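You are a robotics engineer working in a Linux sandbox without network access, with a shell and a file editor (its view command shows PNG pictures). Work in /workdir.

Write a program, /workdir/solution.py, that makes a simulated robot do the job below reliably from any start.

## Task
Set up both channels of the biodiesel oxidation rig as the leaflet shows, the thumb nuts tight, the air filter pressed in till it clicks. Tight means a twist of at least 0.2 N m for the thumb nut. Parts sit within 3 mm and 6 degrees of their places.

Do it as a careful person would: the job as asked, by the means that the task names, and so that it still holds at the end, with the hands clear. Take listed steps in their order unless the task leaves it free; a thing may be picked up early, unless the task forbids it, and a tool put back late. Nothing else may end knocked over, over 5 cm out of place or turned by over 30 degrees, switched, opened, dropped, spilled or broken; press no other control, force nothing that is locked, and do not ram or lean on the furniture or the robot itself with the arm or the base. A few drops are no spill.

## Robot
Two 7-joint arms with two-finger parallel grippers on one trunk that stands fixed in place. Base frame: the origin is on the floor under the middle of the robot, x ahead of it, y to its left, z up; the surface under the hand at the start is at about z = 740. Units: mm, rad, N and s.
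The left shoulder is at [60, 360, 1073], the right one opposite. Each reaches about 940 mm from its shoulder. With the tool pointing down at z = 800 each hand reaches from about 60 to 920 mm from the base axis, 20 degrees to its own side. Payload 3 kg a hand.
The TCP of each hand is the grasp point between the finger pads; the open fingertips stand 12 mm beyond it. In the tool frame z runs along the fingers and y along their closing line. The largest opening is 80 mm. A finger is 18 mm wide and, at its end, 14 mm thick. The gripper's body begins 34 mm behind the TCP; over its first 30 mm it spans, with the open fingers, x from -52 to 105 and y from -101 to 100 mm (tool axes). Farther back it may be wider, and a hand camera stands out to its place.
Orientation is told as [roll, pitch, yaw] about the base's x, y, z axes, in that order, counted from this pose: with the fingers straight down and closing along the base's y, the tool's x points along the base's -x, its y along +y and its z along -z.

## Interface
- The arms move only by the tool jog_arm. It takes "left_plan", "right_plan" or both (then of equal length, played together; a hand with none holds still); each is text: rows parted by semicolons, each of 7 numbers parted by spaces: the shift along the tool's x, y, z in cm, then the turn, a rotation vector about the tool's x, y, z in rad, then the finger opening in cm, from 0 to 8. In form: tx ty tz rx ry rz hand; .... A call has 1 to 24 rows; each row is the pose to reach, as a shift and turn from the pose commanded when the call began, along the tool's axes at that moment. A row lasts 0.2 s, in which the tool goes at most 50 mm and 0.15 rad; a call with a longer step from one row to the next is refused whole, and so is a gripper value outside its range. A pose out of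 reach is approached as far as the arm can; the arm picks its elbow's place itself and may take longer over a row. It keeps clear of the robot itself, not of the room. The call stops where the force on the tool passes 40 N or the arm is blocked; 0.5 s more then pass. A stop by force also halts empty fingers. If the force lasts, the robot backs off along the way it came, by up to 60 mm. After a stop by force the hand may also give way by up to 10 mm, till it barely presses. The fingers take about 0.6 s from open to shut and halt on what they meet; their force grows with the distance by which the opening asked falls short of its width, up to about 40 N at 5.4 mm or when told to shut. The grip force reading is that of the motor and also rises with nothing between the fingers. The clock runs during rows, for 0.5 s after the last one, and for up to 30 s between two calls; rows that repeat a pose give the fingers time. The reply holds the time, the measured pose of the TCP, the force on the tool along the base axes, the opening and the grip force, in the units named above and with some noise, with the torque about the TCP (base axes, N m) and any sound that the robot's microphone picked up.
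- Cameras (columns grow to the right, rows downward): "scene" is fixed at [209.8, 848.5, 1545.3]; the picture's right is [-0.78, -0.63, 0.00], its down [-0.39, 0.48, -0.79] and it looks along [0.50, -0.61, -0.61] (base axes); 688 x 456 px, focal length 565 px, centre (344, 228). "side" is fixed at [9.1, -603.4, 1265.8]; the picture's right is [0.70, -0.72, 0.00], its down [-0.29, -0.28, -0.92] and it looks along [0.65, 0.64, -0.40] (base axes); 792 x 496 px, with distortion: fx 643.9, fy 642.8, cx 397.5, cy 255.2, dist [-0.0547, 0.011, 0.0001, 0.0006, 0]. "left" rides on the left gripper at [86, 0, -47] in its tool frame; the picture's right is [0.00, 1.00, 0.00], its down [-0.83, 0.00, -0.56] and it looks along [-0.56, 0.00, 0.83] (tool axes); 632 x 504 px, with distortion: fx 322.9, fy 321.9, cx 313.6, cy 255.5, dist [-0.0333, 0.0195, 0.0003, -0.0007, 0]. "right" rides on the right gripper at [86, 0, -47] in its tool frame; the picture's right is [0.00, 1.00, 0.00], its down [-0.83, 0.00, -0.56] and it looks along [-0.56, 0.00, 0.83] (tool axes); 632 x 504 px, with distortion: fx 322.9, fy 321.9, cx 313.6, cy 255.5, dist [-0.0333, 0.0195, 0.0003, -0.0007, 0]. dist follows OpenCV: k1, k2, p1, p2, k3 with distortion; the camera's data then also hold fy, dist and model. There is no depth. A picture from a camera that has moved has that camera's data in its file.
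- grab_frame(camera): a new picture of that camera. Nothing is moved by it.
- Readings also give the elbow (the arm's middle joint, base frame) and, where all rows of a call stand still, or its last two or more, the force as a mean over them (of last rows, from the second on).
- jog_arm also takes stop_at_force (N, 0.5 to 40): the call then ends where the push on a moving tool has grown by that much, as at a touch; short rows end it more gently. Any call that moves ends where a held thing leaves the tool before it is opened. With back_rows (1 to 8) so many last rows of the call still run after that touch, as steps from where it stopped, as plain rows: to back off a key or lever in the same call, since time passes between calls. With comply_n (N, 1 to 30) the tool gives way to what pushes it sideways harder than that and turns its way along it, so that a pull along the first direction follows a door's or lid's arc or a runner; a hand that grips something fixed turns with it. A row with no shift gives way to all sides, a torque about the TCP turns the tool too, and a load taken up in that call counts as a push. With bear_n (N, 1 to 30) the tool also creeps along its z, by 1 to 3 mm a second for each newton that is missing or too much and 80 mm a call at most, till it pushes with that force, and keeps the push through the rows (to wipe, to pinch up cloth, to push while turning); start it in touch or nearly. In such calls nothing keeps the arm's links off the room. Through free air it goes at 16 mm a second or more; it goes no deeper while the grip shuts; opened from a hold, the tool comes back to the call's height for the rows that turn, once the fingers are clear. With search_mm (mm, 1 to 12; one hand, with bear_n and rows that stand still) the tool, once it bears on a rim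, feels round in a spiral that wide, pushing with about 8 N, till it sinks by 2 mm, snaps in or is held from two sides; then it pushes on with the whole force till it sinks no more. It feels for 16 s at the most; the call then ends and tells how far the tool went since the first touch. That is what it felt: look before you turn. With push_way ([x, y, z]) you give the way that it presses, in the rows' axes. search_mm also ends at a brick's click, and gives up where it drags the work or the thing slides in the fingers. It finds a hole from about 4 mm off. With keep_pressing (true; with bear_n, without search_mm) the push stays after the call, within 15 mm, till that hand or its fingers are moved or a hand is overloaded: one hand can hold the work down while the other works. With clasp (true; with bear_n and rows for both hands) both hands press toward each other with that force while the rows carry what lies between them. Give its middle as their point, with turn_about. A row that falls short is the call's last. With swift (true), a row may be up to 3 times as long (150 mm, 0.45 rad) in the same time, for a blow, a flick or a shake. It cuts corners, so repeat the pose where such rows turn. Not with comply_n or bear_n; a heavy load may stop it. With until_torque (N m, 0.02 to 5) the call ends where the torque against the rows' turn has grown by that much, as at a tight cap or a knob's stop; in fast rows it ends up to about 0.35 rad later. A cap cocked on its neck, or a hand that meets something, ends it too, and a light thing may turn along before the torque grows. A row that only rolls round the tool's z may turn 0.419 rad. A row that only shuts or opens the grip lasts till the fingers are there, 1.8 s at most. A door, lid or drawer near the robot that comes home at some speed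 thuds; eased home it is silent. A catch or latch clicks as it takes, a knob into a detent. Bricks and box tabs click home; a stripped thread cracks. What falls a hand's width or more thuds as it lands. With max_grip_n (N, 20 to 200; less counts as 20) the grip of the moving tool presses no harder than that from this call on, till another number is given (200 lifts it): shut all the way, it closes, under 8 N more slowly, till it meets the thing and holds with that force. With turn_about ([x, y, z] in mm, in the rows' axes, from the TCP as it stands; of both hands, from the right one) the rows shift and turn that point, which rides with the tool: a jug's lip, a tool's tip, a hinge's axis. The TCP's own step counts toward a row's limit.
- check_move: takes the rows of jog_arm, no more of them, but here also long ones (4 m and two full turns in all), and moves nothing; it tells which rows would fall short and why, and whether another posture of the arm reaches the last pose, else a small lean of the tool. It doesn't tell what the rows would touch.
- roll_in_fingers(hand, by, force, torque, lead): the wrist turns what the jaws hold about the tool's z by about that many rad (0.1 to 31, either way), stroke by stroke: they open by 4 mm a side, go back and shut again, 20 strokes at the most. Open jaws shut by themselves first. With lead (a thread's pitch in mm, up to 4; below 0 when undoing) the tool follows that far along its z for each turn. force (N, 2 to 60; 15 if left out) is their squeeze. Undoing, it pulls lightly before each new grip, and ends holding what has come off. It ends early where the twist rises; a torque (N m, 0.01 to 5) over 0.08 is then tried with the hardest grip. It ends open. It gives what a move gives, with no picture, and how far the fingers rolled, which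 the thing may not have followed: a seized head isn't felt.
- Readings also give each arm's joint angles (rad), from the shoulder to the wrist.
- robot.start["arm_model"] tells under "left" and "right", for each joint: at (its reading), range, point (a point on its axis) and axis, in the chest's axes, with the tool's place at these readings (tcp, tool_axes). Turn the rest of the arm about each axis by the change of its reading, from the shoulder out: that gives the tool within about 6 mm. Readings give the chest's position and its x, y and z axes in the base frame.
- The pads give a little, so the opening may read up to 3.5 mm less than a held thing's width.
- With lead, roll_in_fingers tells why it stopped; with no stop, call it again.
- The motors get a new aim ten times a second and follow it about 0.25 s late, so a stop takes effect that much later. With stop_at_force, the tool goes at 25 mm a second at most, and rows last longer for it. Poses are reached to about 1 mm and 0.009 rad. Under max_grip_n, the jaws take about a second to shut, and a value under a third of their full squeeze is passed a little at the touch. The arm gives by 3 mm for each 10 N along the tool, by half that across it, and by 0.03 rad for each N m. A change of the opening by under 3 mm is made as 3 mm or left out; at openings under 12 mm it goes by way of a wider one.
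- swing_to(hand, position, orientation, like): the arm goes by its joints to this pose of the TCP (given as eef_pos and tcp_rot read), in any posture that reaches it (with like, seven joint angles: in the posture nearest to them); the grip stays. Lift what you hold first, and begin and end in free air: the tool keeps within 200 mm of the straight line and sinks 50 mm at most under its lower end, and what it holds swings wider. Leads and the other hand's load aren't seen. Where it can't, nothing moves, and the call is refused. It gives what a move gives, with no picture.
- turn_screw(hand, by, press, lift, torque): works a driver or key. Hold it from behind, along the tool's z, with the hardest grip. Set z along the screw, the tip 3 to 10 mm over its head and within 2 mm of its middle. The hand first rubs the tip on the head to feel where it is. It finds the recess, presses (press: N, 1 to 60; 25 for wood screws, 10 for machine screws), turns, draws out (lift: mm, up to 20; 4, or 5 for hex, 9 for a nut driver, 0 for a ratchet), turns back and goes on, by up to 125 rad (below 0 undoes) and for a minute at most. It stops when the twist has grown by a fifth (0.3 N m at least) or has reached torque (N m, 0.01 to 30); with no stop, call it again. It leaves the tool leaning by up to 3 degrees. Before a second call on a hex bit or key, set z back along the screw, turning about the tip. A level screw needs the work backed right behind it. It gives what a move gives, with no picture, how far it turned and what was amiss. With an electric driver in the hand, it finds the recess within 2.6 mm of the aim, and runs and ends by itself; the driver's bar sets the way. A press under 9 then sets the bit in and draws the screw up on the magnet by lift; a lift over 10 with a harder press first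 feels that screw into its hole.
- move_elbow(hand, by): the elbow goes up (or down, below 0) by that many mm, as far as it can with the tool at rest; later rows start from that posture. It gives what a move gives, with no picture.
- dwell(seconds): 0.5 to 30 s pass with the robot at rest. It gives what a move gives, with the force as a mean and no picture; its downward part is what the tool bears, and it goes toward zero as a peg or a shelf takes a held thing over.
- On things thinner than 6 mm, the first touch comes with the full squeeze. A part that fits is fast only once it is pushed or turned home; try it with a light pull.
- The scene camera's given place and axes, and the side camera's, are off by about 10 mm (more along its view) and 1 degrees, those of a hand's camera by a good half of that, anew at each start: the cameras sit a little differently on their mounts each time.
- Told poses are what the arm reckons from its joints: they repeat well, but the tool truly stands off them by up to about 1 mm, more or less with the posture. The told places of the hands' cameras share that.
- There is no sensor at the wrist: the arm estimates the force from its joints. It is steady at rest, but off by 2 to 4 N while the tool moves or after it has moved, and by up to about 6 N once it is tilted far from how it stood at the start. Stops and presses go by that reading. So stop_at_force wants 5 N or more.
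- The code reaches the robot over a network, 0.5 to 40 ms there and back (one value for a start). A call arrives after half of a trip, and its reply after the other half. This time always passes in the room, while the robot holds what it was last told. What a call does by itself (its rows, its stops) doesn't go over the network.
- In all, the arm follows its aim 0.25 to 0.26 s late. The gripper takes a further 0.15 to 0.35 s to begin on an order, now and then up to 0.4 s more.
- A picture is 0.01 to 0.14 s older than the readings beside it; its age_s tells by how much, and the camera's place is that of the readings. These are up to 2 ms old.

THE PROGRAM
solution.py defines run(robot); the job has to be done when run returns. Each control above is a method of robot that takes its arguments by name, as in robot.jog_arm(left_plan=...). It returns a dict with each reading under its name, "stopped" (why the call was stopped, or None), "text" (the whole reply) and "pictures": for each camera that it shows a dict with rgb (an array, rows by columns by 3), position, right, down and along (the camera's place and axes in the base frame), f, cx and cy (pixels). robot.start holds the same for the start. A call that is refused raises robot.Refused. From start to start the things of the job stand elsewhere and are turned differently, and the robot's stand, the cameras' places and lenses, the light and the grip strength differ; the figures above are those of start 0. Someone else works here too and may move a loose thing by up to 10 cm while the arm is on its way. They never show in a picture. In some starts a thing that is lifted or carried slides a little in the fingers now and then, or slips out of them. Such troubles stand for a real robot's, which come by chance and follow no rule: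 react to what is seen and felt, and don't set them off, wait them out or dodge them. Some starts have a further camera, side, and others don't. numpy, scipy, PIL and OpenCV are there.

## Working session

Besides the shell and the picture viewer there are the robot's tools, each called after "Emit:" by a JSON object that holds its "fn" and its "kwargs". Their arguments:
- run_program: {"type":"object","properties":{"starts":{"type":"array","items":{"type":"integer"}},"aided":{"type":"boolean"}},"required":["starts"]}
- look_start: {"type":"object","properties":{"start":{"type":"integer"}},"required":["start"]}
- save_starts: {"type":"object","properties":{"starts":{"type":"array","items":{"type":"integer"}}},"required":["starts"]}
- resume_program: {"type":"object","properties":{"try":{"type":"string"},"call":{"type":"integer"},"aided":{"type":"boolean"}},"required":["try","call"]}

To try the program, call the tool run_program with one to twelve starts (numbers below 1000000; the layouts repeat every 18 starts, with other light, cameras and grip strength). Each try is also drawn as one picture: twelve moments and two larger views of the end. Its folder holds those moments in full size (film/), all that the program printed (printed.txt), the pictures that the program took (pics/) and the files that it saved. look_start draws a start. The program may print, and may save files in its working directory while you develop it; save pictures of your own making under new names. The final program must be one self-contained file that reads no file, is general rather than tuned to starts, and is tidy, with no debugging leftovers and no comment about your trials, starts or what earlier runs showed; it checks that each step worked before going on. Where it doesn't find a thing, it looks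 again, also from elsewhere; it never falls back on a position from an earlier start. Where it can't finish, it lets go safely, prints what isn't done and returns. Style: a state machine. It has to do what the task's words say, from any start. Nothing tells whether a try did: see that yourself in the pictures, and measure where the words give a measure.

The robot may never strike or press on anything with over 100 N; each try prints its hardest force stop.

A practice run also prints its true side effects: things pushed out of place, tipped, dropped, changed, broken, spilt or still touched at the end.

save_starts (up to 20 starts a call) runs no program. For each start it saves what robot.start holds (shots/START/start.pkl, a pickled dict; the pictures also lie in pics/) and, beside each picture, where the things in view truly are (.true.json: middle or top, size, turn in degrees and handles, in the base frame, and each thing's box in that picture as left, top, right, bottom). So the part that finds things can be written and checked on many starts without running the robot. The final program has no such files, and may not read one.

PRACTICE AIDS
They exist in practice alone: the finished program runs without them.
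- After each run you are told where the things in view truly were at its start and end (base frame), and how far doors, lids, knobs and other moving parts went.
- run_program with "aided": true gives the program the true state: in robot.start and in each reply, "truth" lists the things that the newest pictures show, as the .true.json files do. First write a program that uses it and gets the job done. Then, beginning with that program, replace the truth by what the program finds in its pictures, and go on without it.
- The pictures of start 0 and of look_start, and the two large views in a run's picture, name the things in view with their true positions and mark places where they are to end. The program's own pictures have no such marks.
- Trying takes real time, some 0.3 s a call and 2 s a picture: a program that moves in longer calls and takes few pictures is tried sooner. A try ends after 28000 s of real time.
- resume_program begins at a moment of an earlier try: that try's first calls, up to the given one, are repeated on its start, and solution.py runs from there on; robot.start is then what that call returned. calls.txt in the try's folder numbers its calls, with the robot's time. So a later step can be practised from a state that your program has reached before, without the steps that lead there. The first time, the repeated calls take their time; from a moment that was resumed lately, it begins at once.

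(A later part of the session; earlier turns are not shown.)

View /workdir/v/a.png

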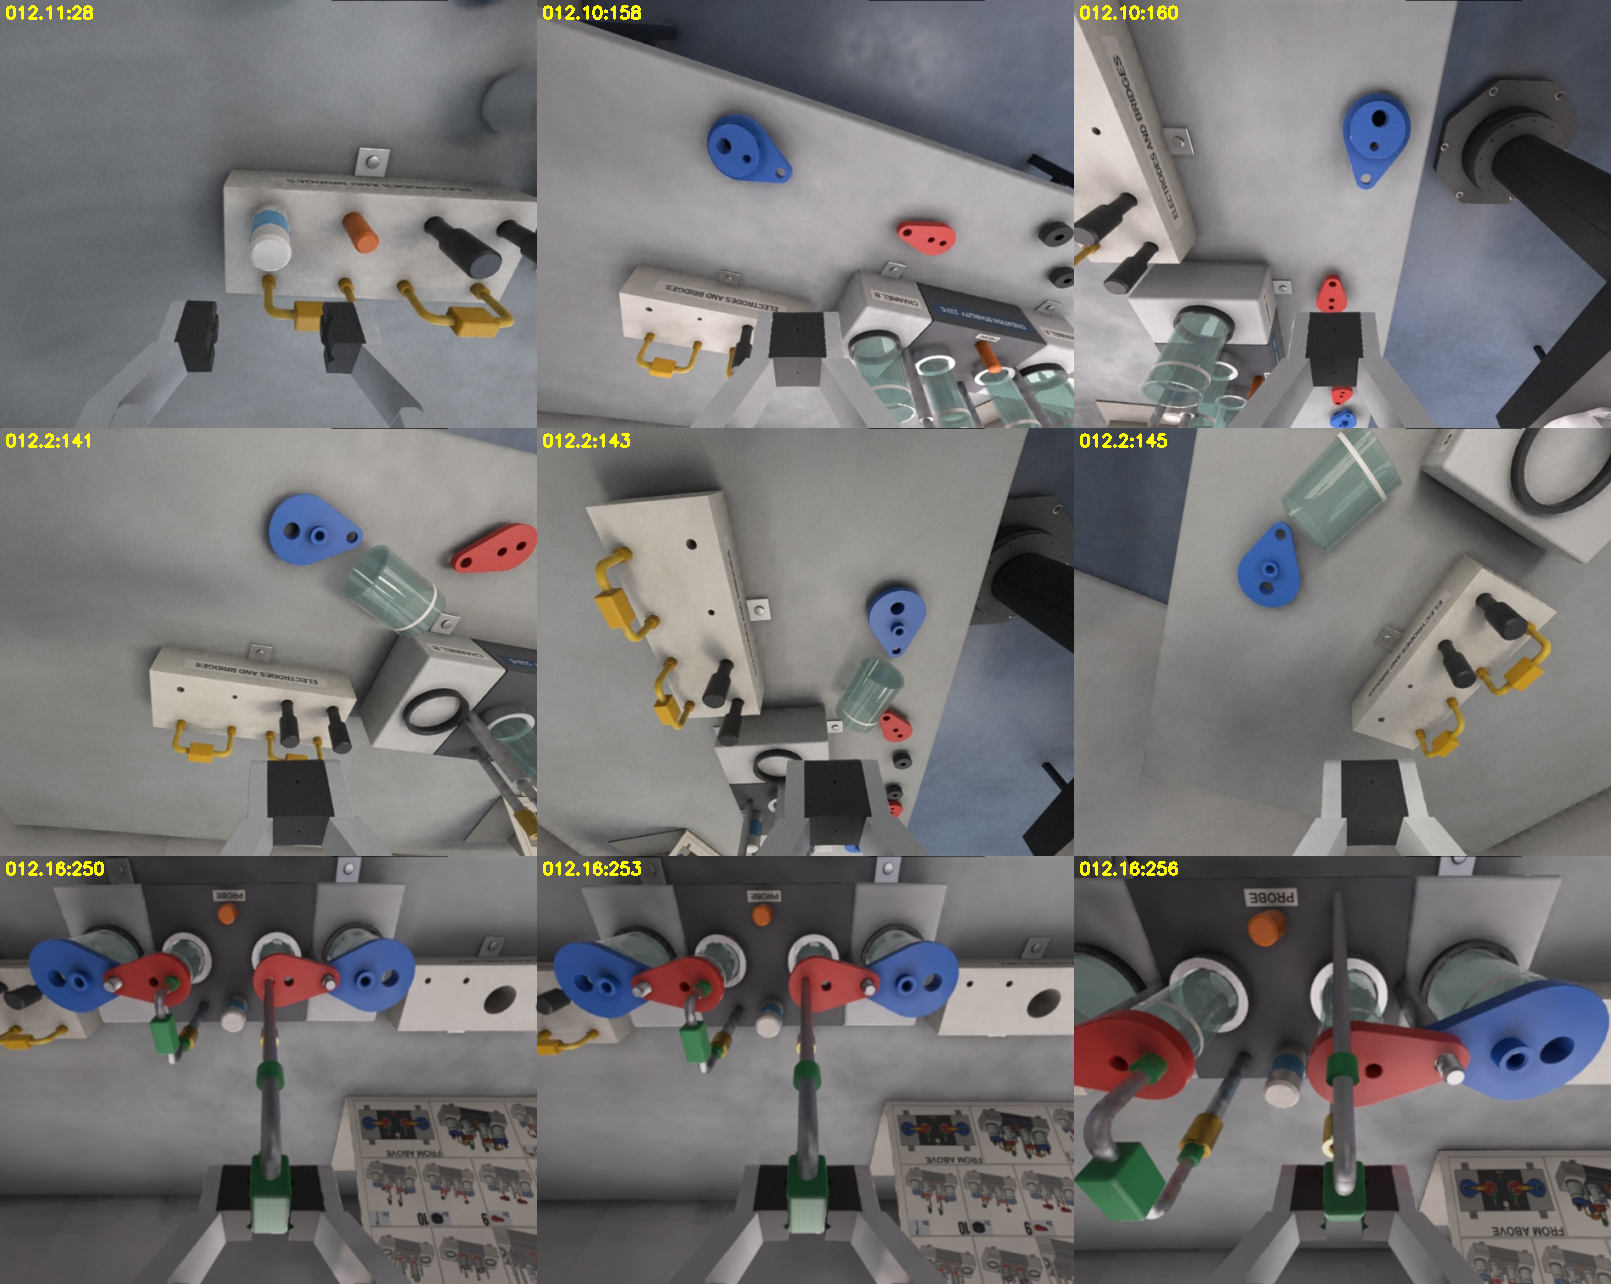

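```bash
cd /workdir && ls && wc -l src/*.py && cat src/f_job.py
```

```text
ba.py
base.py
build.py
cal007.pkl
col.py
corr_L.npy
corr_R.npy
dev
dims.py
ed.py
fit13.pkl
geo.py
layouts.txt
lg.sh
lib_dev.py
m1.py
m2.py
m3.py
nt.sh
o1.py
o10.py
o2.py
o3.py
o4.py
o5.py
o6.py
o7.py
o8.py
o9.py
off.py
ov.py
pics
rp.py
runs
shots
show.py
slips.py
solution.py
src
src_010
start0
sum.sh
t1.py
t2.py
t3.py
t4.py
t5.py
tri.py
v
  434 src/a_vision.py
  184 src/b_shapes.py
   96 src/c_finding.py
  188 src/d_arm.py
  158 src/e_planning.py
  578 src/f_job.py
 1638 total


# ---------------------------------------------------------------- what is known of the bench

LOOSE = ("cover", "head", "cup", "sleeve", "nut")
LEAST_SHARE = {"tube": 0.4, "cup": 0.35, "nut": 0.65, "sleeve": 0.52}


def note(*words):
    pass


class Part(Body):
    def __init__(self, name, T):
        super().__init__(SHAPES[name], T)
        self.name, self.kind = name, KINDS[name]
        self.least_share = LEAST_SHARE.get(name, 0.5)
        self.step = None


def spanning(a, b, offset):
    """The upright pose whose x axis runs from a to b, with their middle at offset on it."""
    return pose(*(a + b) / 2, np.arctan2(b[1] - a[1], b[0] - a[0])) @ pose(-offset)


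def upright(T):
    return pose(*T[:3, 3], yaw_of(T))


def turns_of(name):
    return [pose(yaw=a) for a in (np.arange(0, 6.2, 0.3) if KINDS[name].facings else [0])]


def spread_of(name, held_up):
    """How far a part may be off a guess, standing on the bench or held up by a hole."""
    return 3, 3, 0.3 * held_up, 0.03 * held_up, 0.03 * held_up, 0.15 * bool(KINDS[name].facings)


class Bench:
    """The rig, the racks and the parts, as last seen."""

    def __init__(self, rig):
        self.rig, self.racks, self.slots, self.parts = rig, [], [], []

    def scene(self, without=None):
        return [self.rig] + self.racks + [part for part in self.parts if part is not without]

    def free(self, *names):
        return [part for part in self.parts if part.name in names and part.step is None]

    def placed(self, name, side):
        return next(part for part in self.parts if part.step == (name, side))

    def lacking(self, name):
        return sum(step[0] == name for step in STEPS) - sum(part.name == name for part in self.parts)

    def seat(self, name, side):
        """The pose that a part has when it is home."""
        rig = self.rig.T
        if name in ("lance", "electrode", "bridge"):
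            head, cover = self.placed("head", side).T, self.placed("cover", side).T
            if name == "lance":
                return spanning(apply(head, (-7, 0, 15)), apply(rig, (PORT_X, side * PORT_Y, 141)), 25) @ pose(z=-105)
            if name == "bridge":
                return spanning(apply(head, (7, 0, 15)), apply(cover, (12, 0, 23)), 0) @ pose(z=-14)
            return pose(*apply(cover, (-9, 0, 15 - 58)))
        return rig @ {"filter": pose(AIR_X, 0, DECK - 12), "probe": pose(PROBE_X, 0, DECK - 36),
                      "sleeve": pose(0, side * WELL_Y, 10), "tube": pose(0, side * WELL_Y, 13),
                      "cup": pose(0, side * RING_Y, DECK), "cover": pose(0, side * RING_Y, 118, -side * np.pi / 2),
                      "head": pose(0, side * WELL_Y, 126, side * np.pi / 2), "nut": pose(0, side * POST_Y, 141)}[name]

    def hosts(self, name, side):
        """The parts that this one goes into."""
        names = {"lance": ("head",), "electrode": ("cover",), "bridge": ("head", "cover")}.get(name, ())
        return [self.placed(host, side) for host in names]

    def is_vacant(self, body):
        """Whether a body stands on the open bench, clear of all that is known."""
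        if apply(inv(self.rig.T), body.T[:3, 3])[0] > 130:
            return False
        room = body.shape.girth - 3
        for fixed in [self.rig] + self.racks:
            p = apply(inv(fixed.T), body.T[:3, 3])[:2]
            if ((p > fixed.shape.lo[:2] - room) & (p < fixed.shape.hi[:2] + room)).all():
                return False
        return all(np.linalg.norm((part.T - body.T)[:2, 3]) > room + part.shape.girth - 6 for part in self.parts)

    def find_racks(self, views, places):
        turns = [pose(yaw=yaw_of(self.rig.T) + a) for a in np.arange(-0.3, 0.31, 0.075)]
        for name, slots in SLOTS.items():
            if all(rack.shape is not SHAPES[name] for rack in self.racks):
                for share, found in seek(views, full_rack(name), self.scene(), places, turns, 30, 6, (6, 6, 0, 0, 0, 0.05),
                                         allowed=self.is_vacant):
                    note(name, share, untwist(found.T))
                    if share > 0.5:
                        self.racks.append(Body(SHAPES[name], found.T))
                        self.slots += [(kind, found.T @ slot) for kind, slot in slots]
                        self.parts += [Part(kind, found.T @ slot) for kind, slot in slots]

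    def find_standing(self, name, looks, count, margin=0.0):
        """Add up to count parts that stand on the bench; looks are pairs of views and the places that they show."""
        found = [pair for views, places in looks for pair in seek(
            views, SHAPES[name], self.scene(), places, turns_of(name), 30, 3, spread_of(name, False), count, allowed=self.is_vacant)]
        for share, body in sorted(found, key=lambda pair: -pair[0]):
            part = Part(name, body.T)
            note("standing", name, share, untwist(body.T), count and share > part.least_share + margin and self.is_vacant(part)) if share > part.least_share - 0.1 else None
            if count and share > part.least_share + margin and self.is_vacant(part):
                self.parts.append(part)
                count -= 1

    def find_in_hole(self, name, view, T, heights=(0.0,)):
        """Add a part that stands in the slot or seat T."""
        if all(np.linalg.norm((part.T - T)[:2, 3]) > 12 for part in self.parts if part.name == name):
            spread = np.add(spread_of(name, True), (0, 0, 2 * (len(heights) > 1), 0, 0, 0))
            turns = [pose(yaw=yaw_of(T)) @ R for R in turns_of(name)]
            for share, body in seek([view], SHAPES[name], self.scene(), [T[:3, 3]], turns, 4, 2, spread, heights=heights):
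                part = Part(name, body.T)
                note("in hole", name, share, untwist(inv(T) @ body.T))
                if share > part.least_share:
                    self.parts.append(part)

    def locate(self, part, view):
        """Find a part again near its known place. Returns whether it is there."""
        spread = spread_of(part.name, part.T[2, 3] > BENCH + 3)
        place = part.T[:3, 3]
        for share, body in seek([view], part.shape, self.scene(part), [place], [pose(*-place) @ part.T], 6, 1.5, spread):
            note("located", share, untwist(inv(part.T) @ body.T) * [1, 1, 1, 1e3, 1e3, 1e3])
            if share > part.least_share:
                part.T = body.T
                return True
        return False

    def review(self, view, spot):
        """Strike the loose parts that have gone from this view, and add those that have come into it."""
        for part in self.free(*LOOSE):
            trial = Body(part.shape, part.T)
            (share,), (seen,) = fit([view], [trial], [Unknown([trial], (1.5, 1.5, 0, 0, 0, 0.03))], self.scene(part), (4, 2.5, 1.5))
            note("review", part.name, share, seen) if seen > 30 and share < 0.5 else None
            if seen > 60 and share < 0.2:
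                self.parts.remove(part)
        places = [(x, y, BENCH) for x, y, _ in spot + grid(120, 60)]
        for name in LOOSE:
            if self.free(name) or self.lacking(name) > 0:
                self.find_standing(name, [([view], places)], max(self.lacking(name), 1), 0.1)


# ---------------------------------------------------------------- the job

CHANNELS = {1: " of channel A", -1: " of channel B", 0: ""}
STEPS = [("filter", 0), ("probe", 0), ("sleeve", -1), ("sleeve", 1), ("tube", -1), ("tube", 1), ("cup", 1), ("cup", -1),
         ("cover", -1), ("cover", 1), ("head", 1), ("head", -1), ("nut", -1), ("nut", 1), ("lance", -1), ("lance", 1),
         ("electrode", 1), ("electrode", -1), ("bridge", 1), ("bridge", -1)]
THREAD_PITCH = 1.25
NUT_TORQUE = 0.45
SEATED = 2.5
MOST_SETBACKS = 10


class Job:
    """The state machine. Each state is a method that returns the next one."""

    def __init__(self, robot):
        self.robot = robot
        self.arms = {side: Arm(robot, name) for side, name in ((1, "left"), (-1, "right"))}
        self.arm = self.arms[1]
        self.bench = None
        self.todo = list(STEPS)
        self.setbacks = 0
        self.part = self.hold = None
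        self.held = None    # the held part's pose in the tool's frame
        self.spot = None    # where a missing part is looked for first

    def run(self, state=None):
        state = state or self.find_rig
        while state:
            note("STATE", state.__name__, self)
            try:
                state = state()
            except Slipped:
                state = self.retry(self.recover)
            except (Blocked, self.robot.Refused):
                note("BLOCKED", sys.exc_info()[1], self.arm.reply["stopped"])
                state = self.retry(self.back_off)
        for name, side in self.todo:
            print("Not done: the %s%s" % (KINDS[name].title, CHANNELS[side]))

    def retry(self, state):
        """Count a setback. Returns the state to go on with, or the way out once a step has had too many."""
        self.setbacks += 1
        note("SETBACK", self.setbacks, state.__name__)
        if self.setbacks <= MOST_SETBACKS:
            return state
        return self.finish if self.setbacks <= MOST_SETBACKS + 2 else None

    # ---- moving and looking

    def use(self, arm):
        """Make this the working arm, with the other one out of its way."""
        self.rest(self.arms[-arm.side])
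        self.arm = arm

    def rest(self, arm):
        parked = tool_pose(arm.shoulder + (400, 40 * arm.side, -30))
        if np.linalg.norm((arm.goal - parked)[:3, 3]) > 30:
            self.travel(arm, parked)

    def travel(self, arm, target, opening=None):
        """Go up, over all that stands in the way, and down to the target; the fingers move only on high."""
        arm.local = arm.frame
        load = Body(self.part.shape, self.held) if self.held is not None else None
        points = obstacles(self.bench.scene(self.part if load else None))
        corners = plan_way(arm, target, points, opening or arm.opening, load)
        if opening is not None:
            if opening > arm.opening and len(corners) > 1:
                arm.move(corners.pop(0))
            arm.opening = opening
        arm.move(*corners, step=35 if load else 48)

    def look(self, arm, hosts=()):
        """A picture, with its place set right by the fixed things in it."""
        view = arm.look()
        if self.held is not None:
            self.part.T = view.T @ inv(arm.mount) @ self.held
        unknowns = [Unknown([view], ARM_PLAY)] + [Unknown([host], (0.5, 0.5, 0.2, 0.003, 0.003, 0.02)) for host in hosts]
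        before = view.T  # dev
        shares, seen = \
        fit([view], [self.bench.rig] + self.bench.racks + list(hosts), unknowns, self.bench.scene(), (4, 2.5, 2, 1.5))
        note("look", untwist(inv(before) @ view.T) * [1, 1, 1, 1e3, 1e3, 1e3], shares, seen, *[u.value for u in unknowns[1:]])
        arm.trust(view)
        return view

    # ---- states: getting to know the bench

    def first_views(self):
        """Views of the room's middle: those of the start, then new ones."""
        for arm in self.arms.values():
            yield arm.view_of(self.robot.start["pictures"][arm.name])
        for x, yaw in ((500, -0.3), (620, -0.7), (420, 0)):
            for arm in self.arms.values():
                arm.move(tool_pose((x, 200 * arm.side, 1080), yaw * arm.side))
                yield arm.look()

    def find_rig(self):
        turns = [pose(yaw=a) for a in np.arange(-0.48, 0.5, 0.06)]
        places = [(x, y, BENCH) for x in range(560, 900, 100) for y in range(-300, 301, 100)]
        for view in self.first_views():
            for share, rig in seek([view], SHAPES["rig"], [], places, turns, 52, 6, (10, 10, 10, 0.03, 0.03, 0.05)):
                if share > 0.65:
                    self.bench = Bench(Body(SHAPES["rig"], pose(*rig.T[:2, 3], BENCH, yaw_of(rig.T))))
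                    return self.calibrate
        return self.finish

    def calibrate(self):
        """Learn from views of the rig how each camera sits, and look over the bench with it."""
        rig, looks = self.bench.rig, []
        for side, arm in self.arms.items():
            self.use(arm)
            sightings = self.sight_rig(arm)
            if len(sightings) < 3:
                return self.retry(self.calibrate)
            told = arm.calibrate(sightings)
            if side == 1:
                rig.T = told
            arm.frame = arm.local = rig.T @ inv(told)
            note("calibrated", len(sightings), untwist(inv(MOUNT) @ arm.mount), untwist(told))
            views = [sightings[-1][0]]
            views[0].T = arm.frame @ views[0].T
            for x, y in ((-140, 200), (-120, 330)):
                self.travel(arm, rig.T @ tool_pose((x, y * side, 250)))
                views.append(self.look(arm))
            places = [apply(rig.T, (x, y * side, 0)) for x in range(-200, 101, 60) for y in range(-60, 540, 60)]
            self.bench.find_racks(views[1:], places)
            looks.append((views, places))
        for name in LOOSE:
            self.bench.find_standing(name, looks, 2)
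        self.spot = rig.T[:3, 3]
        return self.search

    def sight_rig(self, arm):
        """Views from several sides, each with the rig as that view alone places it."""
        rig, sightings = self.bench.rig, []
        spot = apply(rig.T, (-5, 25 * arm.side, 70))
        ahead = arm.azimuth(spot)
        for back, distance, yaw, pitch in ((0, 250, ahead + 1.4 * arm.side, 0), (0, 240, ahead, -0.45),
                                           (0, 250, ahead - 1.4 * arm.side, 0), (50, 290, 0, 0)):
            self.travel(arm, facing(spot - (back, 0, 0), distance + 7 * self.setbacks, yaw, pitch))
            view = arm.look()
            found = seek([view], rig.shape, [], [rig.T[:3, 3]], [pose(yaw=yaw_of(rig.T))], 30, 3,
                         (10, 10, 10, 0.03, 0.03, 0.03), heights=(-8, 0, 8))
            sightings += [(view, body) for share, body in found if share > 0.6]
        return sightings

    def search(self):
        """Look from one place after another till no part is missing."""
        bench, (wanted, side) = self.bench, self.todo[0]
        spots = [apply(bench.rig.T, (x, y, 20)) for x in (-120, 20) for y in range(-375, 376, 150)]
        spots.sort(key=lambda spot: np.linalg.norm(spot - self.spot))
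        for spot, yaw in [(spot, yaw) for some in ([self.spot], spots) for yaw in (0, 1.3, -1.3) for spot in some]:
            missing = [name for name in KINDS if bench.lacking(name) > 0]
            if not missing:
                break
            arm = self.arms[1 if spot[1] > 0 else -1]
            tool = facing(spot, 230, arm.azimuth(spot) + yaw)
            if arm.spare_reach(tool) < 0:
                continue
            self.use(arm)
            self.travel(arm, tool)
            view = self.look(arm)
            note("search", missing, spot, yaw)
            bench.find_racks([view], [(x, y, BENCH) for x, y, _ in spot + grid(120, 60)])
            for name, slot in bench.slots:
                if bench.lacking(name) > 0:
                    bench.find_in_hole(name, view, slot)
            if bench.lacking(wanted) > 0:
                bench.find_in_hole(wanted, view, bench.seat(wanted, side), np.arange(0, KINDS[wanted].entries[-1], 2.0))
            bench.review(view, spot)
        return self.choose if bench.free(wanted) else self.finish

    def miss(self):
        """The part is not where it should be."""
        self.spot = self.part.middle
        if self.part in self.bench.parts:
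            self.bench.parts.remove(self.part)
        return self.retry(self.search)

    # ---- states: taking a part

    def choose(self):
        """Pick the part and the hold for the next step."""
        if not self.todo:
            return self.finish
        name, side = self.todo[0]
        seat = raised(self.bench.seat(name, side), KINDS[name].short)
        arms = self.arms[side or -1], self.arms[-side or 1]
        for self.part in sorted(self.bench.free(name), key=lambda part: -side * part.T[1, 3]):
            points, self.hold = obstacles(self.bench.scene(self.part)), None
            for arm in arms:
                to_beat = self.hold.merit + 1 if self.hold else -9
                self.hold = plan_hold(arm, self.part.kind, self.part.T, seat, points, to_beat) or self.hold
            if self.hold is None and name in LOOSE:
                self.hold = plan_aside(arms, self.part, seat, self.bench.rig.T, points)
            if self.hold:
                h = self.hold  # dev
                note("plan", h.arm.name, h.aside, h.merit, h.take[:3, 3], heading(h.take), h.put[:3, 3], heading(h.put), np.pi - lean_of(h.put))
                self.use(self.hold.arm)
                return self.approach
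        return self.miss if self.bench.free(name) else self.retry(self.search)

    def approach(self):
        """Go over the part and make sure that it and its neighbours are where they were."""
        arm, part, hold, bench = self.arm, self.part, self.hold, self.bench
        over = raised(hold.take, max(50, BENCH + TALLEST_LOOSE + 20 - hold.take[2, 3]))
        self.travel(arm, over, min(hold.width + 16, WIDE_OPEN))
        view = self.look(arm)
        before, known = part.T, list(bench.parts)
        if not bench.locate(part, view):
            return self.miss
        bench.review(view, part.T[:3, 3])
        if bench.parts != known:
            self.spot = part.middle
            return self.retry(self.search)
        take = part.T @ inv(before) @ hold.take
        if np.linalg.norm((take - hold.take)[:3, 3]) > 3:
            return self.retry(self.choose)
        hold.take = take
        return self.grasp

    def grasp(self):
        arm, part, hold = self.arm, self.part, self.hold
        over = arm.goal
        arm.opening = min(hold.width + TAKE, WIDE_OPEN)
        arm.move(raised(hold.take, apply(part.T, part.shape.skin)[:, 2].max() + 18 - hold.take[2, 3]))
        stopped = arm.move(hold.take, step=6, stop_at_force=8)
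        note("down", stopped, untwist(inv(hold.take) @ arm.tool))
        if not stopped:
            arm.grip(0)
            note("gap", arm.gap, arm.force)
        if stopped or not -4 - 6 * hold.aside < arm.gap - hold.width < 2:
            arm.grip(hold.width + TAKE)
            arm.move(over)
            return self.retry(self.approach)
        view = self.look(arm)
        lean = 0.02 * (part.name not in LOOSE)
        standing = Unknown([part], (1, 1, 0.1, lean, lean, 0.05), inv(part.T) @ pose(*apply(part.T, part.kind.grip)))
        shares, seen = \
        fit([view], [part], [standing], self.bench.scene(), (8, 5, 3, 2, 1.5))
        self.held, arm.load = inv(view.T @ inv(arm.mount)) @ part.T, arm.gap
        note("gripped", shares, seen, standing.value * [1, 1, 1, 1e3, 1e3, 1e3], apply(self.held, part.kind.grip))
        if hold.aside:
            return self.move_aside
        entered = np.linalg.norm(self.off_seat()[:2]) < 2.5 and self.off_seat()[2] < part.kind.entries[0]
        return self.insert if entered else self.carry

    def move_aside(self):
        self.set_down(self.hold.put)
        return self.retry(self.choose)

    def set_down(self, tool):
        self.travel(self.arm, raised(tool, 15 if self.part.name in LOOSE else 50))
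        self.arm.move(tool, step=2, stop_at_force=8)
        self.let_go(TAKE)
        self.part.T = upright(self.part.T)

    def let_go(self, room):
        arm = self.arm
        self.part.T = arm.tool @ self.held
        self.held = arm.load = None
        arm.grip(self.hold.width + room)
        arm.move(raised(arm.goal, 45), step=15)

    # ---- states: bringing it home

    def home(self):
        """The tool's pose that brings the held part to its seat."""
        seat = self.bench.seat(*self.todo[0])
        if self.part.kind.facings:
            options = [seat] + [seat @ pose(yaw=np.pi)] * (self.part.name == "bridge")
            return min((T @ inv(self.held) for T in options), key=lambda T: abs(wrap(heading(T) - heading(self.hold.put))))
        return seat @ pose(yaw=heading(self.hold.put) - heading(seat @ inv(self.held))) @ inv(self.held)

    def off_seat(self):
        return (self.arm.tool @ self.held - self.home() @ self.held)[:3, 3]

    def see_held(self, hosts=()):
        """Find in a new picture how the part sits in the fingers; it may have slid there."""
        part, others = self.part, self.bench.scene(self.part)
        view = self.look(self.arm, hosts)
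        tool = view.T @ inv(self.arm.mount)
        part.T = tool @ self.held
        shifts = np.array([x * tool[:3, 0] - z * UP for x in np.arange(-3, 3.1, 0.75) for z in np.arange(-3, 15, 0.75)])
        swings = np.arange(-0.15, 0.16, 0.025)
        guesses = [Body(part.shape, tool @ turn(y=a) @ self.held) for a in swings]
        scores = np.array([edge_match([view], body, others, shifts, 1) for body in guesses])
        scores -= 0.05 * np.abs(shifts @ tool[:3, 0]) + 0.8 * np.abs(swings)[:, None]
        k, n = np.unravel_index(scores.argmax(), scores.shape)
        slid = Body(part.shape, pose(*shifts[n]) @ guesses[k].T)
        shares = [fit([view], [body], [Unknown([body], spread, inv(body.T) @ tool)], others + [body], (4, 2.5, 2, 1.5))[0][0]
                  for body, spread in ((part, (0.4, 0.3, 0.4, 0.005, 0.01, 0.01)), (slid, (0.3, 0.3, 1, 0.005, 0.015, 0.01)))]
        note("in hand", *shares, *[untwist(inv(tool) @ b.T @ inv(self.held)) * [1, 1, 1, 1e3, 1e3, 1e3] for b in (part, slid)], "SLID" * int(shares[1] > shares[0] + 0.1))
        if shares[1] > shares[0] + 0.1:
            part.T = slid.T
        self.held = inv(tool) @ part.T

    def carry(self):
        self.travel(self.arm, raised(self.home(), self.part.kind.entries[0] + 12))
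        return self.align

    def align(self):
        self.see_held(self.bench.hosts(*self.todo[0]))
        self.arm.move(raised(self.home(), self.part.kind.entries[0] + 4))
        note("hover", self.off_seat())
        return self.insert

    def lower(self, home):
        """Go down the seat's axis till something is felt, slowly wherever the part enters something."""
        kind = self.part.kind
        height, bottom, poses = self.arm.goal[2, 3] - home[2, 3], kind.short or -5, []
        while height > bottom:
            ahead = [height - mark - 2.5 for mark in kind.entries + (0,) if height > mark - 2.5]
            height = max(height - np.clip(min(ahead, default=0), 1.5, 25), bottom)
            poses.append(raised(home, height))
        stopped = \
        self.arm.play(poses, stop_at_force=8)
        note("lowered", bool(stopped), self.off_seat(), self.arm.force)

    def insert(self):
        """Lower the part into its seat, and feel for the way wherever it catches."""
        arm, part, home = self.arm, self.part, self.home()
        enough = part.kind.entries[0] + 1 if part.name == "nut" else part.kind.short + SEATED
        for _ in range(4):
            self.lower(home)
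            if self.off_seat()[2] > enough:
                self.see_held()
            left = self.off_seat()[2]
            if left < enough:
                return self.tighten if part.name == "nut" else self.release
            arm.play([arm.goal] * 2, bear_n=10, search_mm=min(4 + self.setbacks, 7), push_way=list(-arm.tool[2, :3]))
            note("searched", self.off_seat(), arm.force, arm.reply["stopped"])
            if self.off_seat()[2] > max(left - 1.5, enough):
                break
            home = pose(*self.off_seat()[:2]) @ self.home()
        if self.off_seat()[2] < 5:
            return self.release
        arm.move(raised(arm.goal, part.kind.entries[0] + 12 - self.off_seat()[2]), step=10)
        return self.retry(self.carry)

    def tighten(self):
        """Run the nut down its stud till the twist is reached."""
        arm, tight = self.arm, False
        arm.load = None
        for _ in range(6):
            angle = min((self.off_seat()[2] + 2) / THREAD_PITCH * 2 * np.pi, 31)
            if tight or angle < 1:
                break
            arm.read(self.robot.roll_in_fingers(hand=arm.name, by=angle, force=15, torque=NUT_TORQUE, lead=THREAD_PITCH))
            arm.resync()
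            tight = "rose to the torque" in arm.reply["text"]
            note("rolled", arm.reply["text"].splitlines()[-3:], self.off_seat())
        self.let_go(TAKE)
        return self.check if tight else self.miss

    def release(self):
        self.let_go(LET_GO)
        return self.press if self.part.name == "filter" else self.check

    def press(self):
        """Push the filter in with the shut fingertips till it clicks."""
        part, points = self.part, obstacles(self.bench.scene(self.part))
        part.T = self.bench.seat(*self.todo[0])
        top = apply(part.T, (0, 0, part.shape.hi[2] + 12))
        options = [(arm, tool_pose(top, yaw)) for arm in self.arms.values() for yaw in np.arange(-3.1, 3.1, 0.05)]
        arm, tool = max(options, key=lambda option: rate(*option, 60, hand_boxes(0), points))
        self.use(arm)
        self.travel(arm, raised(tool, 40), 0.0)
        if not self.in_place(self.look(arm), 9):
            return self.miss
        arm.heard = ""
        arm.move(raised(tool, 14))
        arm.move(raised(tool, -3), step=1.5, stop_at_force=6)
        note("touched", (arm.tool - tool)[:3, 3], arm.force, arm.heard)
        arm.play([arm.goal] * 10, bear_n=28)
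        note("pressed", (arm.tool - tool)[:3, 3], arm.force, arm.heard)
        if not clicked(arm.heard):
            arm.play([raised(tool, -depth) for depth in range(1, 17)])
            note("pressed harder", (arm.tool - tool)[:3, 3], arm.force, arm.heard)
        arm.move(raised(tool, 40))
        return self.check if clicked(arm.heard) else self.retry(self.press)

    def in_place(self, view, height=SEATED):
        """Whether the view shows the part in its seat, no higher over it than so much."""
        part, seat = self.part, self.bench.seat(*self.todo[0])
        if part.name == "bridge" and abs(wrap(yaw_of(part.T) - yaw_of(seat))) > np.pi / 2:
            seat = seat @ pose(yaw=np.pi)
        shifts = np.outer(np.arange(-1.5, 15, 0.75), UP)
        scores = edge_match([view], Body(part.shape, seat), self.bench.scene(part), shifts, 1) - 0.01 * np.abs(shifts[:, 2])
        part.T = pose(*shifts[scores.argmax()]) @ seat
        spread = 1.5, 1.5, 1.5, 0.02, 0.02, 0.05 * bool(part.kind.facings)
        (share,), (seen,) = fit([view], [part], [Unknown([part], spread)], self.bench.scene())
        off = untwist(inv(seat) @ part.T)
        note("check", share, seen, off * [1, 1, 1, 1e3, 1e3, 1e3])
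        return share > part.least_share and np.linalg.norm(off[:2]) < 3 and off[2] < height and np.linalg.norm(off[3:]) < 0.09

    def check(self):
        part = self.part
        if not self.in_place(self.look(self.arm)):
            return self.miss
        part.T = pose(*part.T[:2, 3], self.bench.seat(*self.todo[0])[2, 3], yaw_of(part.T))
        part.step, self.setbacks = self.todo.pop(0), 0
        return self.choose

    # ---- states: after a mishap, and at the end

    def recover(self):
        """The part has slipped out of the fingers."""
        self.part.T = self.arm.tool @ self.held
        self.part.T[2, 3] = min(self.part.T[2, 3], BENCH + 30)
        self.held = self.arm.load = None
        return self.miss

    def back_off(self):
        """The arm has met something."""
        self.arm.play([raised(self.arm.goal, height) for height in (10, 25, 45)])
        if self.held is not None:
            return self.move_aside if self.hold.aside else self.carry
        return self.find_rig if self.spot is None else self.search

    def finish(self):
        """Put back what is held, and take the hands away."""
        if self.held is not None and self.arm.gap > 5:
            self.set_down(self.hold.take)
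        self.held = None
        if self.bench:
            self.rest(self.arm)
        return None


def clicked(sounds):
    return "snap" in sounds or "click" in sounds
```

```bash
cd /workdir && cat src/e_planning.py src/d_arm.py
```

```text
# ---------------------------------------------------------------- holds and ways

@dataclass(frozen=True)
class Kind:
    """How a part is handled."""
    title: str
    grip: tuple          # the TCP's place on it
    width: float         # its width there
    entries: tuple       # heights over its seat at which it enters something, the first one first
    facings: tuple = ()  # the tool's possible headings on it, the better one first; none if it is round
    flat: bool = False   # whether it is too low for a leaning hand
    slack: float = 0.0   # how much higher it may be gripped
    short: float = 0.0   # how far over its seat the hand leaves it, to be pressed or screwed home


@dataclass
class Hold:
    """An arm's poses for taking a part and for putting it down, and the part's width in that grip."""
    merit: float
    arm: Arm
    take: np.ndarray
    put: np.ndarray
    width: float
    aside: bool = False  # whether it only moves the part to a free spot


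TAKE, LET_GO = 9.0, 5.0    # how much wider than a part the fingers stand
TALLEST_LOOSE = 70.0
ENDWISE = (np.pi, 0.0)
ACROSS = tuple(end + a for end in ENDWISE for a in (0, -0.12, 0.12, -0.24, 0.24))
KINDS = {"filter": Kind("air filter", (0, 0, 62), 22, (12,), short=8),
         "probe": Kind("temperature probe", (0, 0, 62), 14, (36,)),
         "sleeve": Kind("heat sleeve", (0, 0, 60), 46, (45,), slack=2),
         "tube": Kind("reaction tube", (0, 0, 112), 32, (55,)),
         "cup": Kind("measuring cup", (0, 0, 64), 50, (8,)),
         "cover": Kind("cup cover", (0, 0, 16.5), 54, (27, 7), ACROSS, flat=True),
         "head": Kind("tube head", (0, 0, 17), 38, (19, 7), ACROSS, flat=True),
         "nut": Kind("thumb nut", (0, 0, 16), 26, (11,), flat=True),
         "lance": Kind("air lance", (25, 0, 142.5), 12, (105, 12), ENDWISE[::-1]),
         "electrode": Kind("electrode", (0, 0, 78), 18, (58,), slack=4),
         "bridge": Kind("vapour bridge", (0, 0, 51.5), 12, (14,), ENDWISE)}


def hand_boxes(opening):
    """The room that the hand takes, as boxes in the tool's frame."""
    boxes = [(-19, -101, -200, 19, 101, -34), (-52, -18, -200, -19, 18, -44), (72, -15, -200, 106, 15, -46),
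             (19, -6, -200, 72, 6, -60), (-55, -55, -200, 55, 55, -95)]
    for thickness, tip in ((15, 12), (17.5, 5), (20, -1), (23, -8), (27, -15)):
        boxes += [(-10, opening / 2, -34, 10, opening / 2 + thickness, tip),
                  (-10, -opening / 2 - thickness, -34, 10, -opening / 2, tip)]
    return np.array(boxes, float)


def clearance(points, T, boxes, most=20.0):
    """The distance from the points to the boxes at pose T, up to most."""
    q = apply(inv(T), points)
    q = q[((q > boxes[:, :3].min(0) - most) & (q < boxes[:, 3:].max(0) + most)).all(1)]
    for box in boxes:
        gaps = np.maximum(np.maximum(box[:3] - q, q - box[3:]), 0)
        most = np.sqrt((gaps ** 2).sum(1).min(initial=most ** 2))
    return most


def obstacles(bodies):
    return np.vstack([apply(body.T, body.shape.skin) for body in bodies])


def rate(arm, tool, lift, boxes, points):
    """The merit of a tool pose, up to 10, from the room and the reach that it leaves; below 0 it can't be used."""
    spare = min(arm.spare_reach(tool), arm.spare_reach(raised(tool, lift)) + 3)
    room = clearance(points, tool, boxes, 7.0) if spare > 5 else 0
    if room < 1.8:
        return -1.0
    return room + 0.15 * min(spare, 20) - 0.3 * abs(arm.winding(tool) - arm.azimuth(tool[:3, 3]))


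def grips(arm, kind, T, rise, pitch, opening, points):
    """The tool's poses on a part at T, each with its merit."""
    grip = np.add(kind.grip, (0, 0, rise))
    middle = apply(T, grip)
    near = points[(np.linalg.norm(points[:, :2] - middle[:2], axis=1) < 135) & (points[:, 2] > middle[2] - 30)]
    if pitch:
        near = np.vstack([near, near - 20 * UP])
    boxes, lift = hand_boxes(opening), max(BENCH + 170 - T[2, 3], 0)
    tools = [T @ tool_pose(grip, yaw, pitch) for yaw in kind.facings or np.linspace(-np.pi, np.pi, 144, endpoint=False)]
    return [(rate(arm, tool, lift, boxes, near), tool) for tool in tools]


def plan_hold(arm, kind, start, seat, points, to_beat=-9.0):
    """The best hold for bringing a part from start to seat, or None."""
    best = None
    for pitch in (0,) if kind.flat else (0, -0.08, 0.08, -0.16, 0.16, -0.24, 0.24, -0.32, 0.32, -0.4, 0.4):
        for rise in np.unique((0, kind.slack)):
            cost = 12 * abs(pitch) + 0.2 * rise
            if 10 - cost < to_beat + 0.5:
                continue
            puts = grips(arm, kind, seat, rise, pitch, kind.width + LET_GO, points)
            if max(merit for merit, _ in puts) <= max(to_beat + cost, 0):
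                continue
            takes = grips(arm, kind, start, rise, pitch, kind.width + TAKE, points)
            if not kind.facings:
                takes, puts = ([max(options, key=lambda option: option[0])] for options in (takes, puts))
            for rank, ((a, take), (b, put)) in enumerate(zip(takes, puts)):
                merit = min(a, b) - cost - 0.2 * rank
                if min(a, b) > 0 and merit > to_beat:
                    best, to_beat = Hold(merit, arm, take, put, kind.width), merit
    return best


def plan_shift(arm, part, spot, points):
    """The best hold for moving a part to a spot on the bench, a plate by any grip that is firm; or None."""
    if not part.kind.facings:
        return plan_hold(arm, part.kind, part.T, spot, points)
    best, outline = None, part.shape.samples[part.shape.samples[:, 2] == 15, :3]
    points = points[np.minimum(*(np.linalg.norm(points - T[:3, 3], axis=1) for T in (part.T, spot))) < 200]
    for yaw in np.arange(-np.pi, np.pi, 0.05):
        hold = tool_pose((0, 0, part.kind.grip[2]), yaw)
        q = apply(inv(hold), outline)
        a, b = q[q[:, 1].argmin()], q[q[:, 1].argmax()]
        width, skew = b[1] - a[1], abs(b[0] - a[0])
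        for pitch in (0, -0.2, 0.2, -0.4, 0.4) if width < WIDE_OPEN - 3 and skew < 19 else ():
            cost, boxes = 0.3 * skew + 8 * abs(pitch), hand_boxes(min(width + TAKE, WIDE_OPEN))
            if best is None or 10 - cost > best.merit:
                take, put = (T @ hold @ pose(*(a + b)[:2] / 2, 6) @ turn(y=pitch) @ pose(z=-6) for T in (part.T, spot))
                merit = min(rate(arm, T, 100, boxes, points) for T in (take, put))
                if merit > 0 and (best is None or merit - cost > best.merit):
                    best = Hold(merit - cost, arm, take, put, width)
    return best


def plan_aside(arms, part, seat, rig, points):
    """A hold for moving a hemmed-in part to a free spot from which it can be brought to its seat; or None."""
    for arm in arms:
        for x, y in [(x, y) for y in range(230, 420, 30) for x in (-120, -160, -80)]:
            spot = rig @ pose(x, y * arm.side, 0, yaw_of(inv(rig) @ seat))
            if clearance(points, spot, part.shape.bounds) > 15 and plan_hold(arm, part.kind, spot, seat, points):
                hold = plan_shift(arm, part, spot, points)
                if hold:
                    hold.aside = True
                    return hold
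    return None


def plan_way(arm, target, points, opening, load):
    """Corners of the lowest clear way to the target; load is a body given in the tool's frame."""
    start, boxes = arm.goal, hand_boxes(opening)
    below = max(12, apply(load.T, load.shape.skin)[:, 2].max()) if load else 12
    for height in np.arange(max(min(start[2, 3], target[2, 3]), BENCH + TALLEST_LOOSE + below + 8), 1150, 8):
        a, b = (raised(T, max(height - T[2, 3], 0)) for T in (start, target))
        high = points[points[:, 2] > height - (170 if load else 50)]
        if all(clearance(high, T, boxes) > 12 and
               (load is None or clearance(high, T @ load.T, load.shape.bounds) > 12)
               for T in [a] + arm.way(a, b, 15)):
            break
    corners = [a] * bool(height > start[2, 3]) + [b] * bool(height > target[2, 3])
    return corners + [target]


# ---------------------------------------------------------------- the arms

DOWN = np.diag([-1.0, 1.0, -1.0, 1.0])
MOUNT = np.array([[0, -0.82684, -0.56244, 85.7], [1, 0, 0, 0.2], [0, -0.56244, 0.82684, -47.3], [0, 0, 0, 1]])
WIDE_OPEN = 80.0
ARM_LENGTH = 719.0
ARM_PLAY = (0.5, 0.5, 0.5, 0.0015, 0.0015, 0.0015)
BENCH = 740.0


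def tool_pose(position, yaw=0.0, pitch=0.0):
    return pose(*position, yaw) @ turn(y=pitch) @ DOWN


def heading(tool):
    return float(np.arctan2(-tool[0, 1], tool[1, 1]))


def raised(T, by):
    return pose(z=by) @ T


def facing(spot, distance, yaw, pitch=0.0):
    """The tool's pose in which its camera looks at the spot from that distance."""
    camera = tool_pose((0, 0, 0), yaw, pitch) @ MOUNT
    return tool_pose(spot - camera[:3, 3] - distance * camera[:3, 2], yaw, pitch)


def camera_pose(picture):
    T = np.eye(4)
    T[:3, :3] = Rotation.from_matrix(np.array([picture[k] for k in ("right", "down", "along")], float).T).as_matrix()
    T[:3, 3] = picture["position"]
    return T


class Slipped(Exception):
    """What the fingers held has left them."""


class Blocked(Exception):
    """A move through free air has met something."""


class Arm:
    """One arm with its camera.

    The robot's own poses are called told. All others are in the room's frame, which the
    pictures define: frame takes told poses there, and local does so near the newest picture.
    """

    def __init__(self, robot, name):
        start = robot.start
        self.robot, self.name = robot, name
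        self.side = 1 if name == "left" else -1
        self.shoulder = np.add(start["arm_model"][name]["point"][0], start["chest position"])
        self.mount, self.frame, self.local = MOUNT.copy(), np.eye(4), np.eye(4)
        self.aim = camera_pose(start["pictures"][name]) @ inv(MOUNT)
        self.bias = np.array(start[name + "_eef_pos"]) - self.aim[:3, 3]
        self.doubt = 0.1
        self.opening = WIDE_OPEN
        self.load = None    # the width of what the fingers should hold
        self.heard = ""
        self.read(start)

    def read(self, reply):
        self.reply = reply
        self.told = pose(*(np.array(reply[self.name + "_eef_pos"]) - self.bias))
        self.told[:3, :3] = Rotation.from_euler("xyz", reply[self.name + "_tcp_rot"]).as_matrix() @ DOWN[:3, :3]
        self.gap = reply[self.name + "_finger_gap"]
        self.force = np.array(reply[self.name + "_force"])  # dev
        self.heard += str(reply.get("heard", ""))

    @property
    def tool(self):
        return self.local @ self.told

    @property
    def goal(self):
        return self.local @ self.aim

    def view_of(self, picture):
        told = camera_pose(picture) @ inv(MOUNT)
        view = View(picture, self.frame @ told @ self.mount, Body(finger_shape(self.gap), inv(self.mount)))
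        view.told = told
        return view

    def look(self):
        view = self.view_of(self.robot.grab_frame(camera=self.name)["pictures"][self.name])
        self.told = view.told
        return view

    def trust(self, view):
        """Steer by the place that a fit has given to this view."""
        self.local = view.T @ inv(view.told @ self.mount)

    def azimuth(self, point):
        return float(np.arctan2(point[1] - self.shoulder[1], point[0] - self.shoulder[0]))

    def winding(self, tool):
        """The tool's heading, counted on the wrist's own turn."""
        middle = self.azimuth(tool[:3, 3]) - 0.765 * self.side
        return middle + wrap(heading(tool) - middle)

    def spare_reach(self, tool):
        """How many mm the arm has to spare at this pose; below 0 it falls short."""
        middle = self.azimuth(tool[:3, 3]) - 0.765 * self.side
        if abs(self.winding(tool) - middle) > 2.78:
            return -100.0
        to_wrist = tool[:3, 3] - 207 * tool[:3, 2] - self.shoulder
        along = to_wrist @ tool[:3, 2]
        return ARM_LENGTH - np.hypot(np.sqrt(to_wrist @ to_wrist - along ** 2) - 88, along)

    def way(self, A, B, step=45.0):
        """Poses from A to B, which turn the way round that the wrist can go."""
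        yaws = self.winding(A), self.winding(B)
        a, b = (np.r_[T[:3, 3], yaw, untwist(pose(yaw=-yaw) @ T @ DOWN)[3:]] for T, yaw in zip((A, B), yaws))
        n = int(np.ceil(max(np.linalg.norm((b - a)[:3]) / step, np.linalg.norm((b - a)[3:]) / 0.135, 1)))
        return [pose(*v[:4]) @ turn(*v[4:]) @ DOWN for v in np.linspace(a, b, n + 1)[1:]]

    def play(self, poses, **options):
        """Run through the poses. Returns why the robot stopped short, or None."""
        rows = [inv(self.local) @ T for T in poses]
        while rows:
            steps = [untwist(inv(self.aim) @ T) for T in rows[:24]]
            count = next((k for k, s in enumerate(steps) if k and np.linalg.norm(s[3:]) > 2.9), len(steps))
            plan = "; ".join(" ".join("%.5f" % v for v in (*s[:3] / 10, *s[3:], self.opening / 10)) for s in steps[:count])
            self.read(self.robot.jog_arm(**{self.name + "_plan": plan}, **options))
            self.aim, rows, stopped = rows[count - 1], rows[count:], self.reply["stopped"]
            if stopped or "bear_n" in options:
                self.resync()
            if self.load is not None and self.gap < self.load - 8:
                raise Slipped
            if stopped:
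                return stopped
        return None

    def resync(self):
        """After a call that chose its own end, the commanded pose is about the measured one."""
        self.aim, self.doubt = self.told.copy(), 1.0

    def settle(self):
        """At rest in free air the measured pose tells what is commanded."""
        error = untwist(inv(self.aim) @ self.told)
        surprising = np.linalg.norm(error[:3]) > 2.5 or np.linalg.norm(error[3:]) > 0.02
        gain = 1.0 if surprising else self.doubt / (self.doubt + 0.3)
        self.aim = self.aim @ twist(gain * error)
        self.doubt = 1.0 if surprising else (1 - gain) * self.doubt + 0.02

    def move(self, *targets, step=45.0, **options):
        """Go through free air to each target in turn."""
        poses = [self.goal]
        for target in targets:
            poses += self.way(poses[-1], target, step) + [target]
        stopped = self.play(poses[1:], **options)
        if not stopped:
            self.settle()
        elif not options:
            raise Blocked
        return stopped

    def grip(self, opening):
        self.opening = float(np.clip(opening, 0, WIDE_OPEN))
        self.play([self.goal] * 3)

    def calibrate(self, sightings):
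        """Find the camera's true mount from views, each with the rig as that view alone places it.

        Returns the rig's told pose.
        """
        def misfit(v):
            rig, mount = pose(*v[6:]), MOUNT @ twist(v[:6])
            errors = [untwist(inv(view.told @ mount @ inv(view.T) @ seen.T) @ rig) / ([1] * 3 + [0.004] * 3)
                      for view, seen in sightings]
            return np.r_[np.ravel(errors), v[:3] / 10, v[3:6] / 0.01, v[8] - BENCH]

        first = sightings[0][1].T
        v = least_squares(misfit, np.r_[np.zeros(6), first[:3, 3], yaw_of(first)], loss="soft_l1", x_scale="jac").x
        self.mount, rig = MOUNT @ twist(v[:6]), Body(SHAPES["rig"], pose(*v[6:]))
        views = [view for view, _ in sightings]
        for view in views:
            view.T, view.hand.T = view.told @ self.mount, inv(self.mount)
        mount = Unknown(views, [5] * 3 + [0.01] * 3)
        unknowns = [mount, Unknown([rig], (3, 3, 0.7, 0, 0, 0.02))] + [Unknown([view], ARM_PLAY) for view in views]
        fit(views, [rig], unknowns, [rig], (4, 2.5, 2, 1.5))
        self.mount = self.mount @ twist(mount.value)
        return rig.T
```

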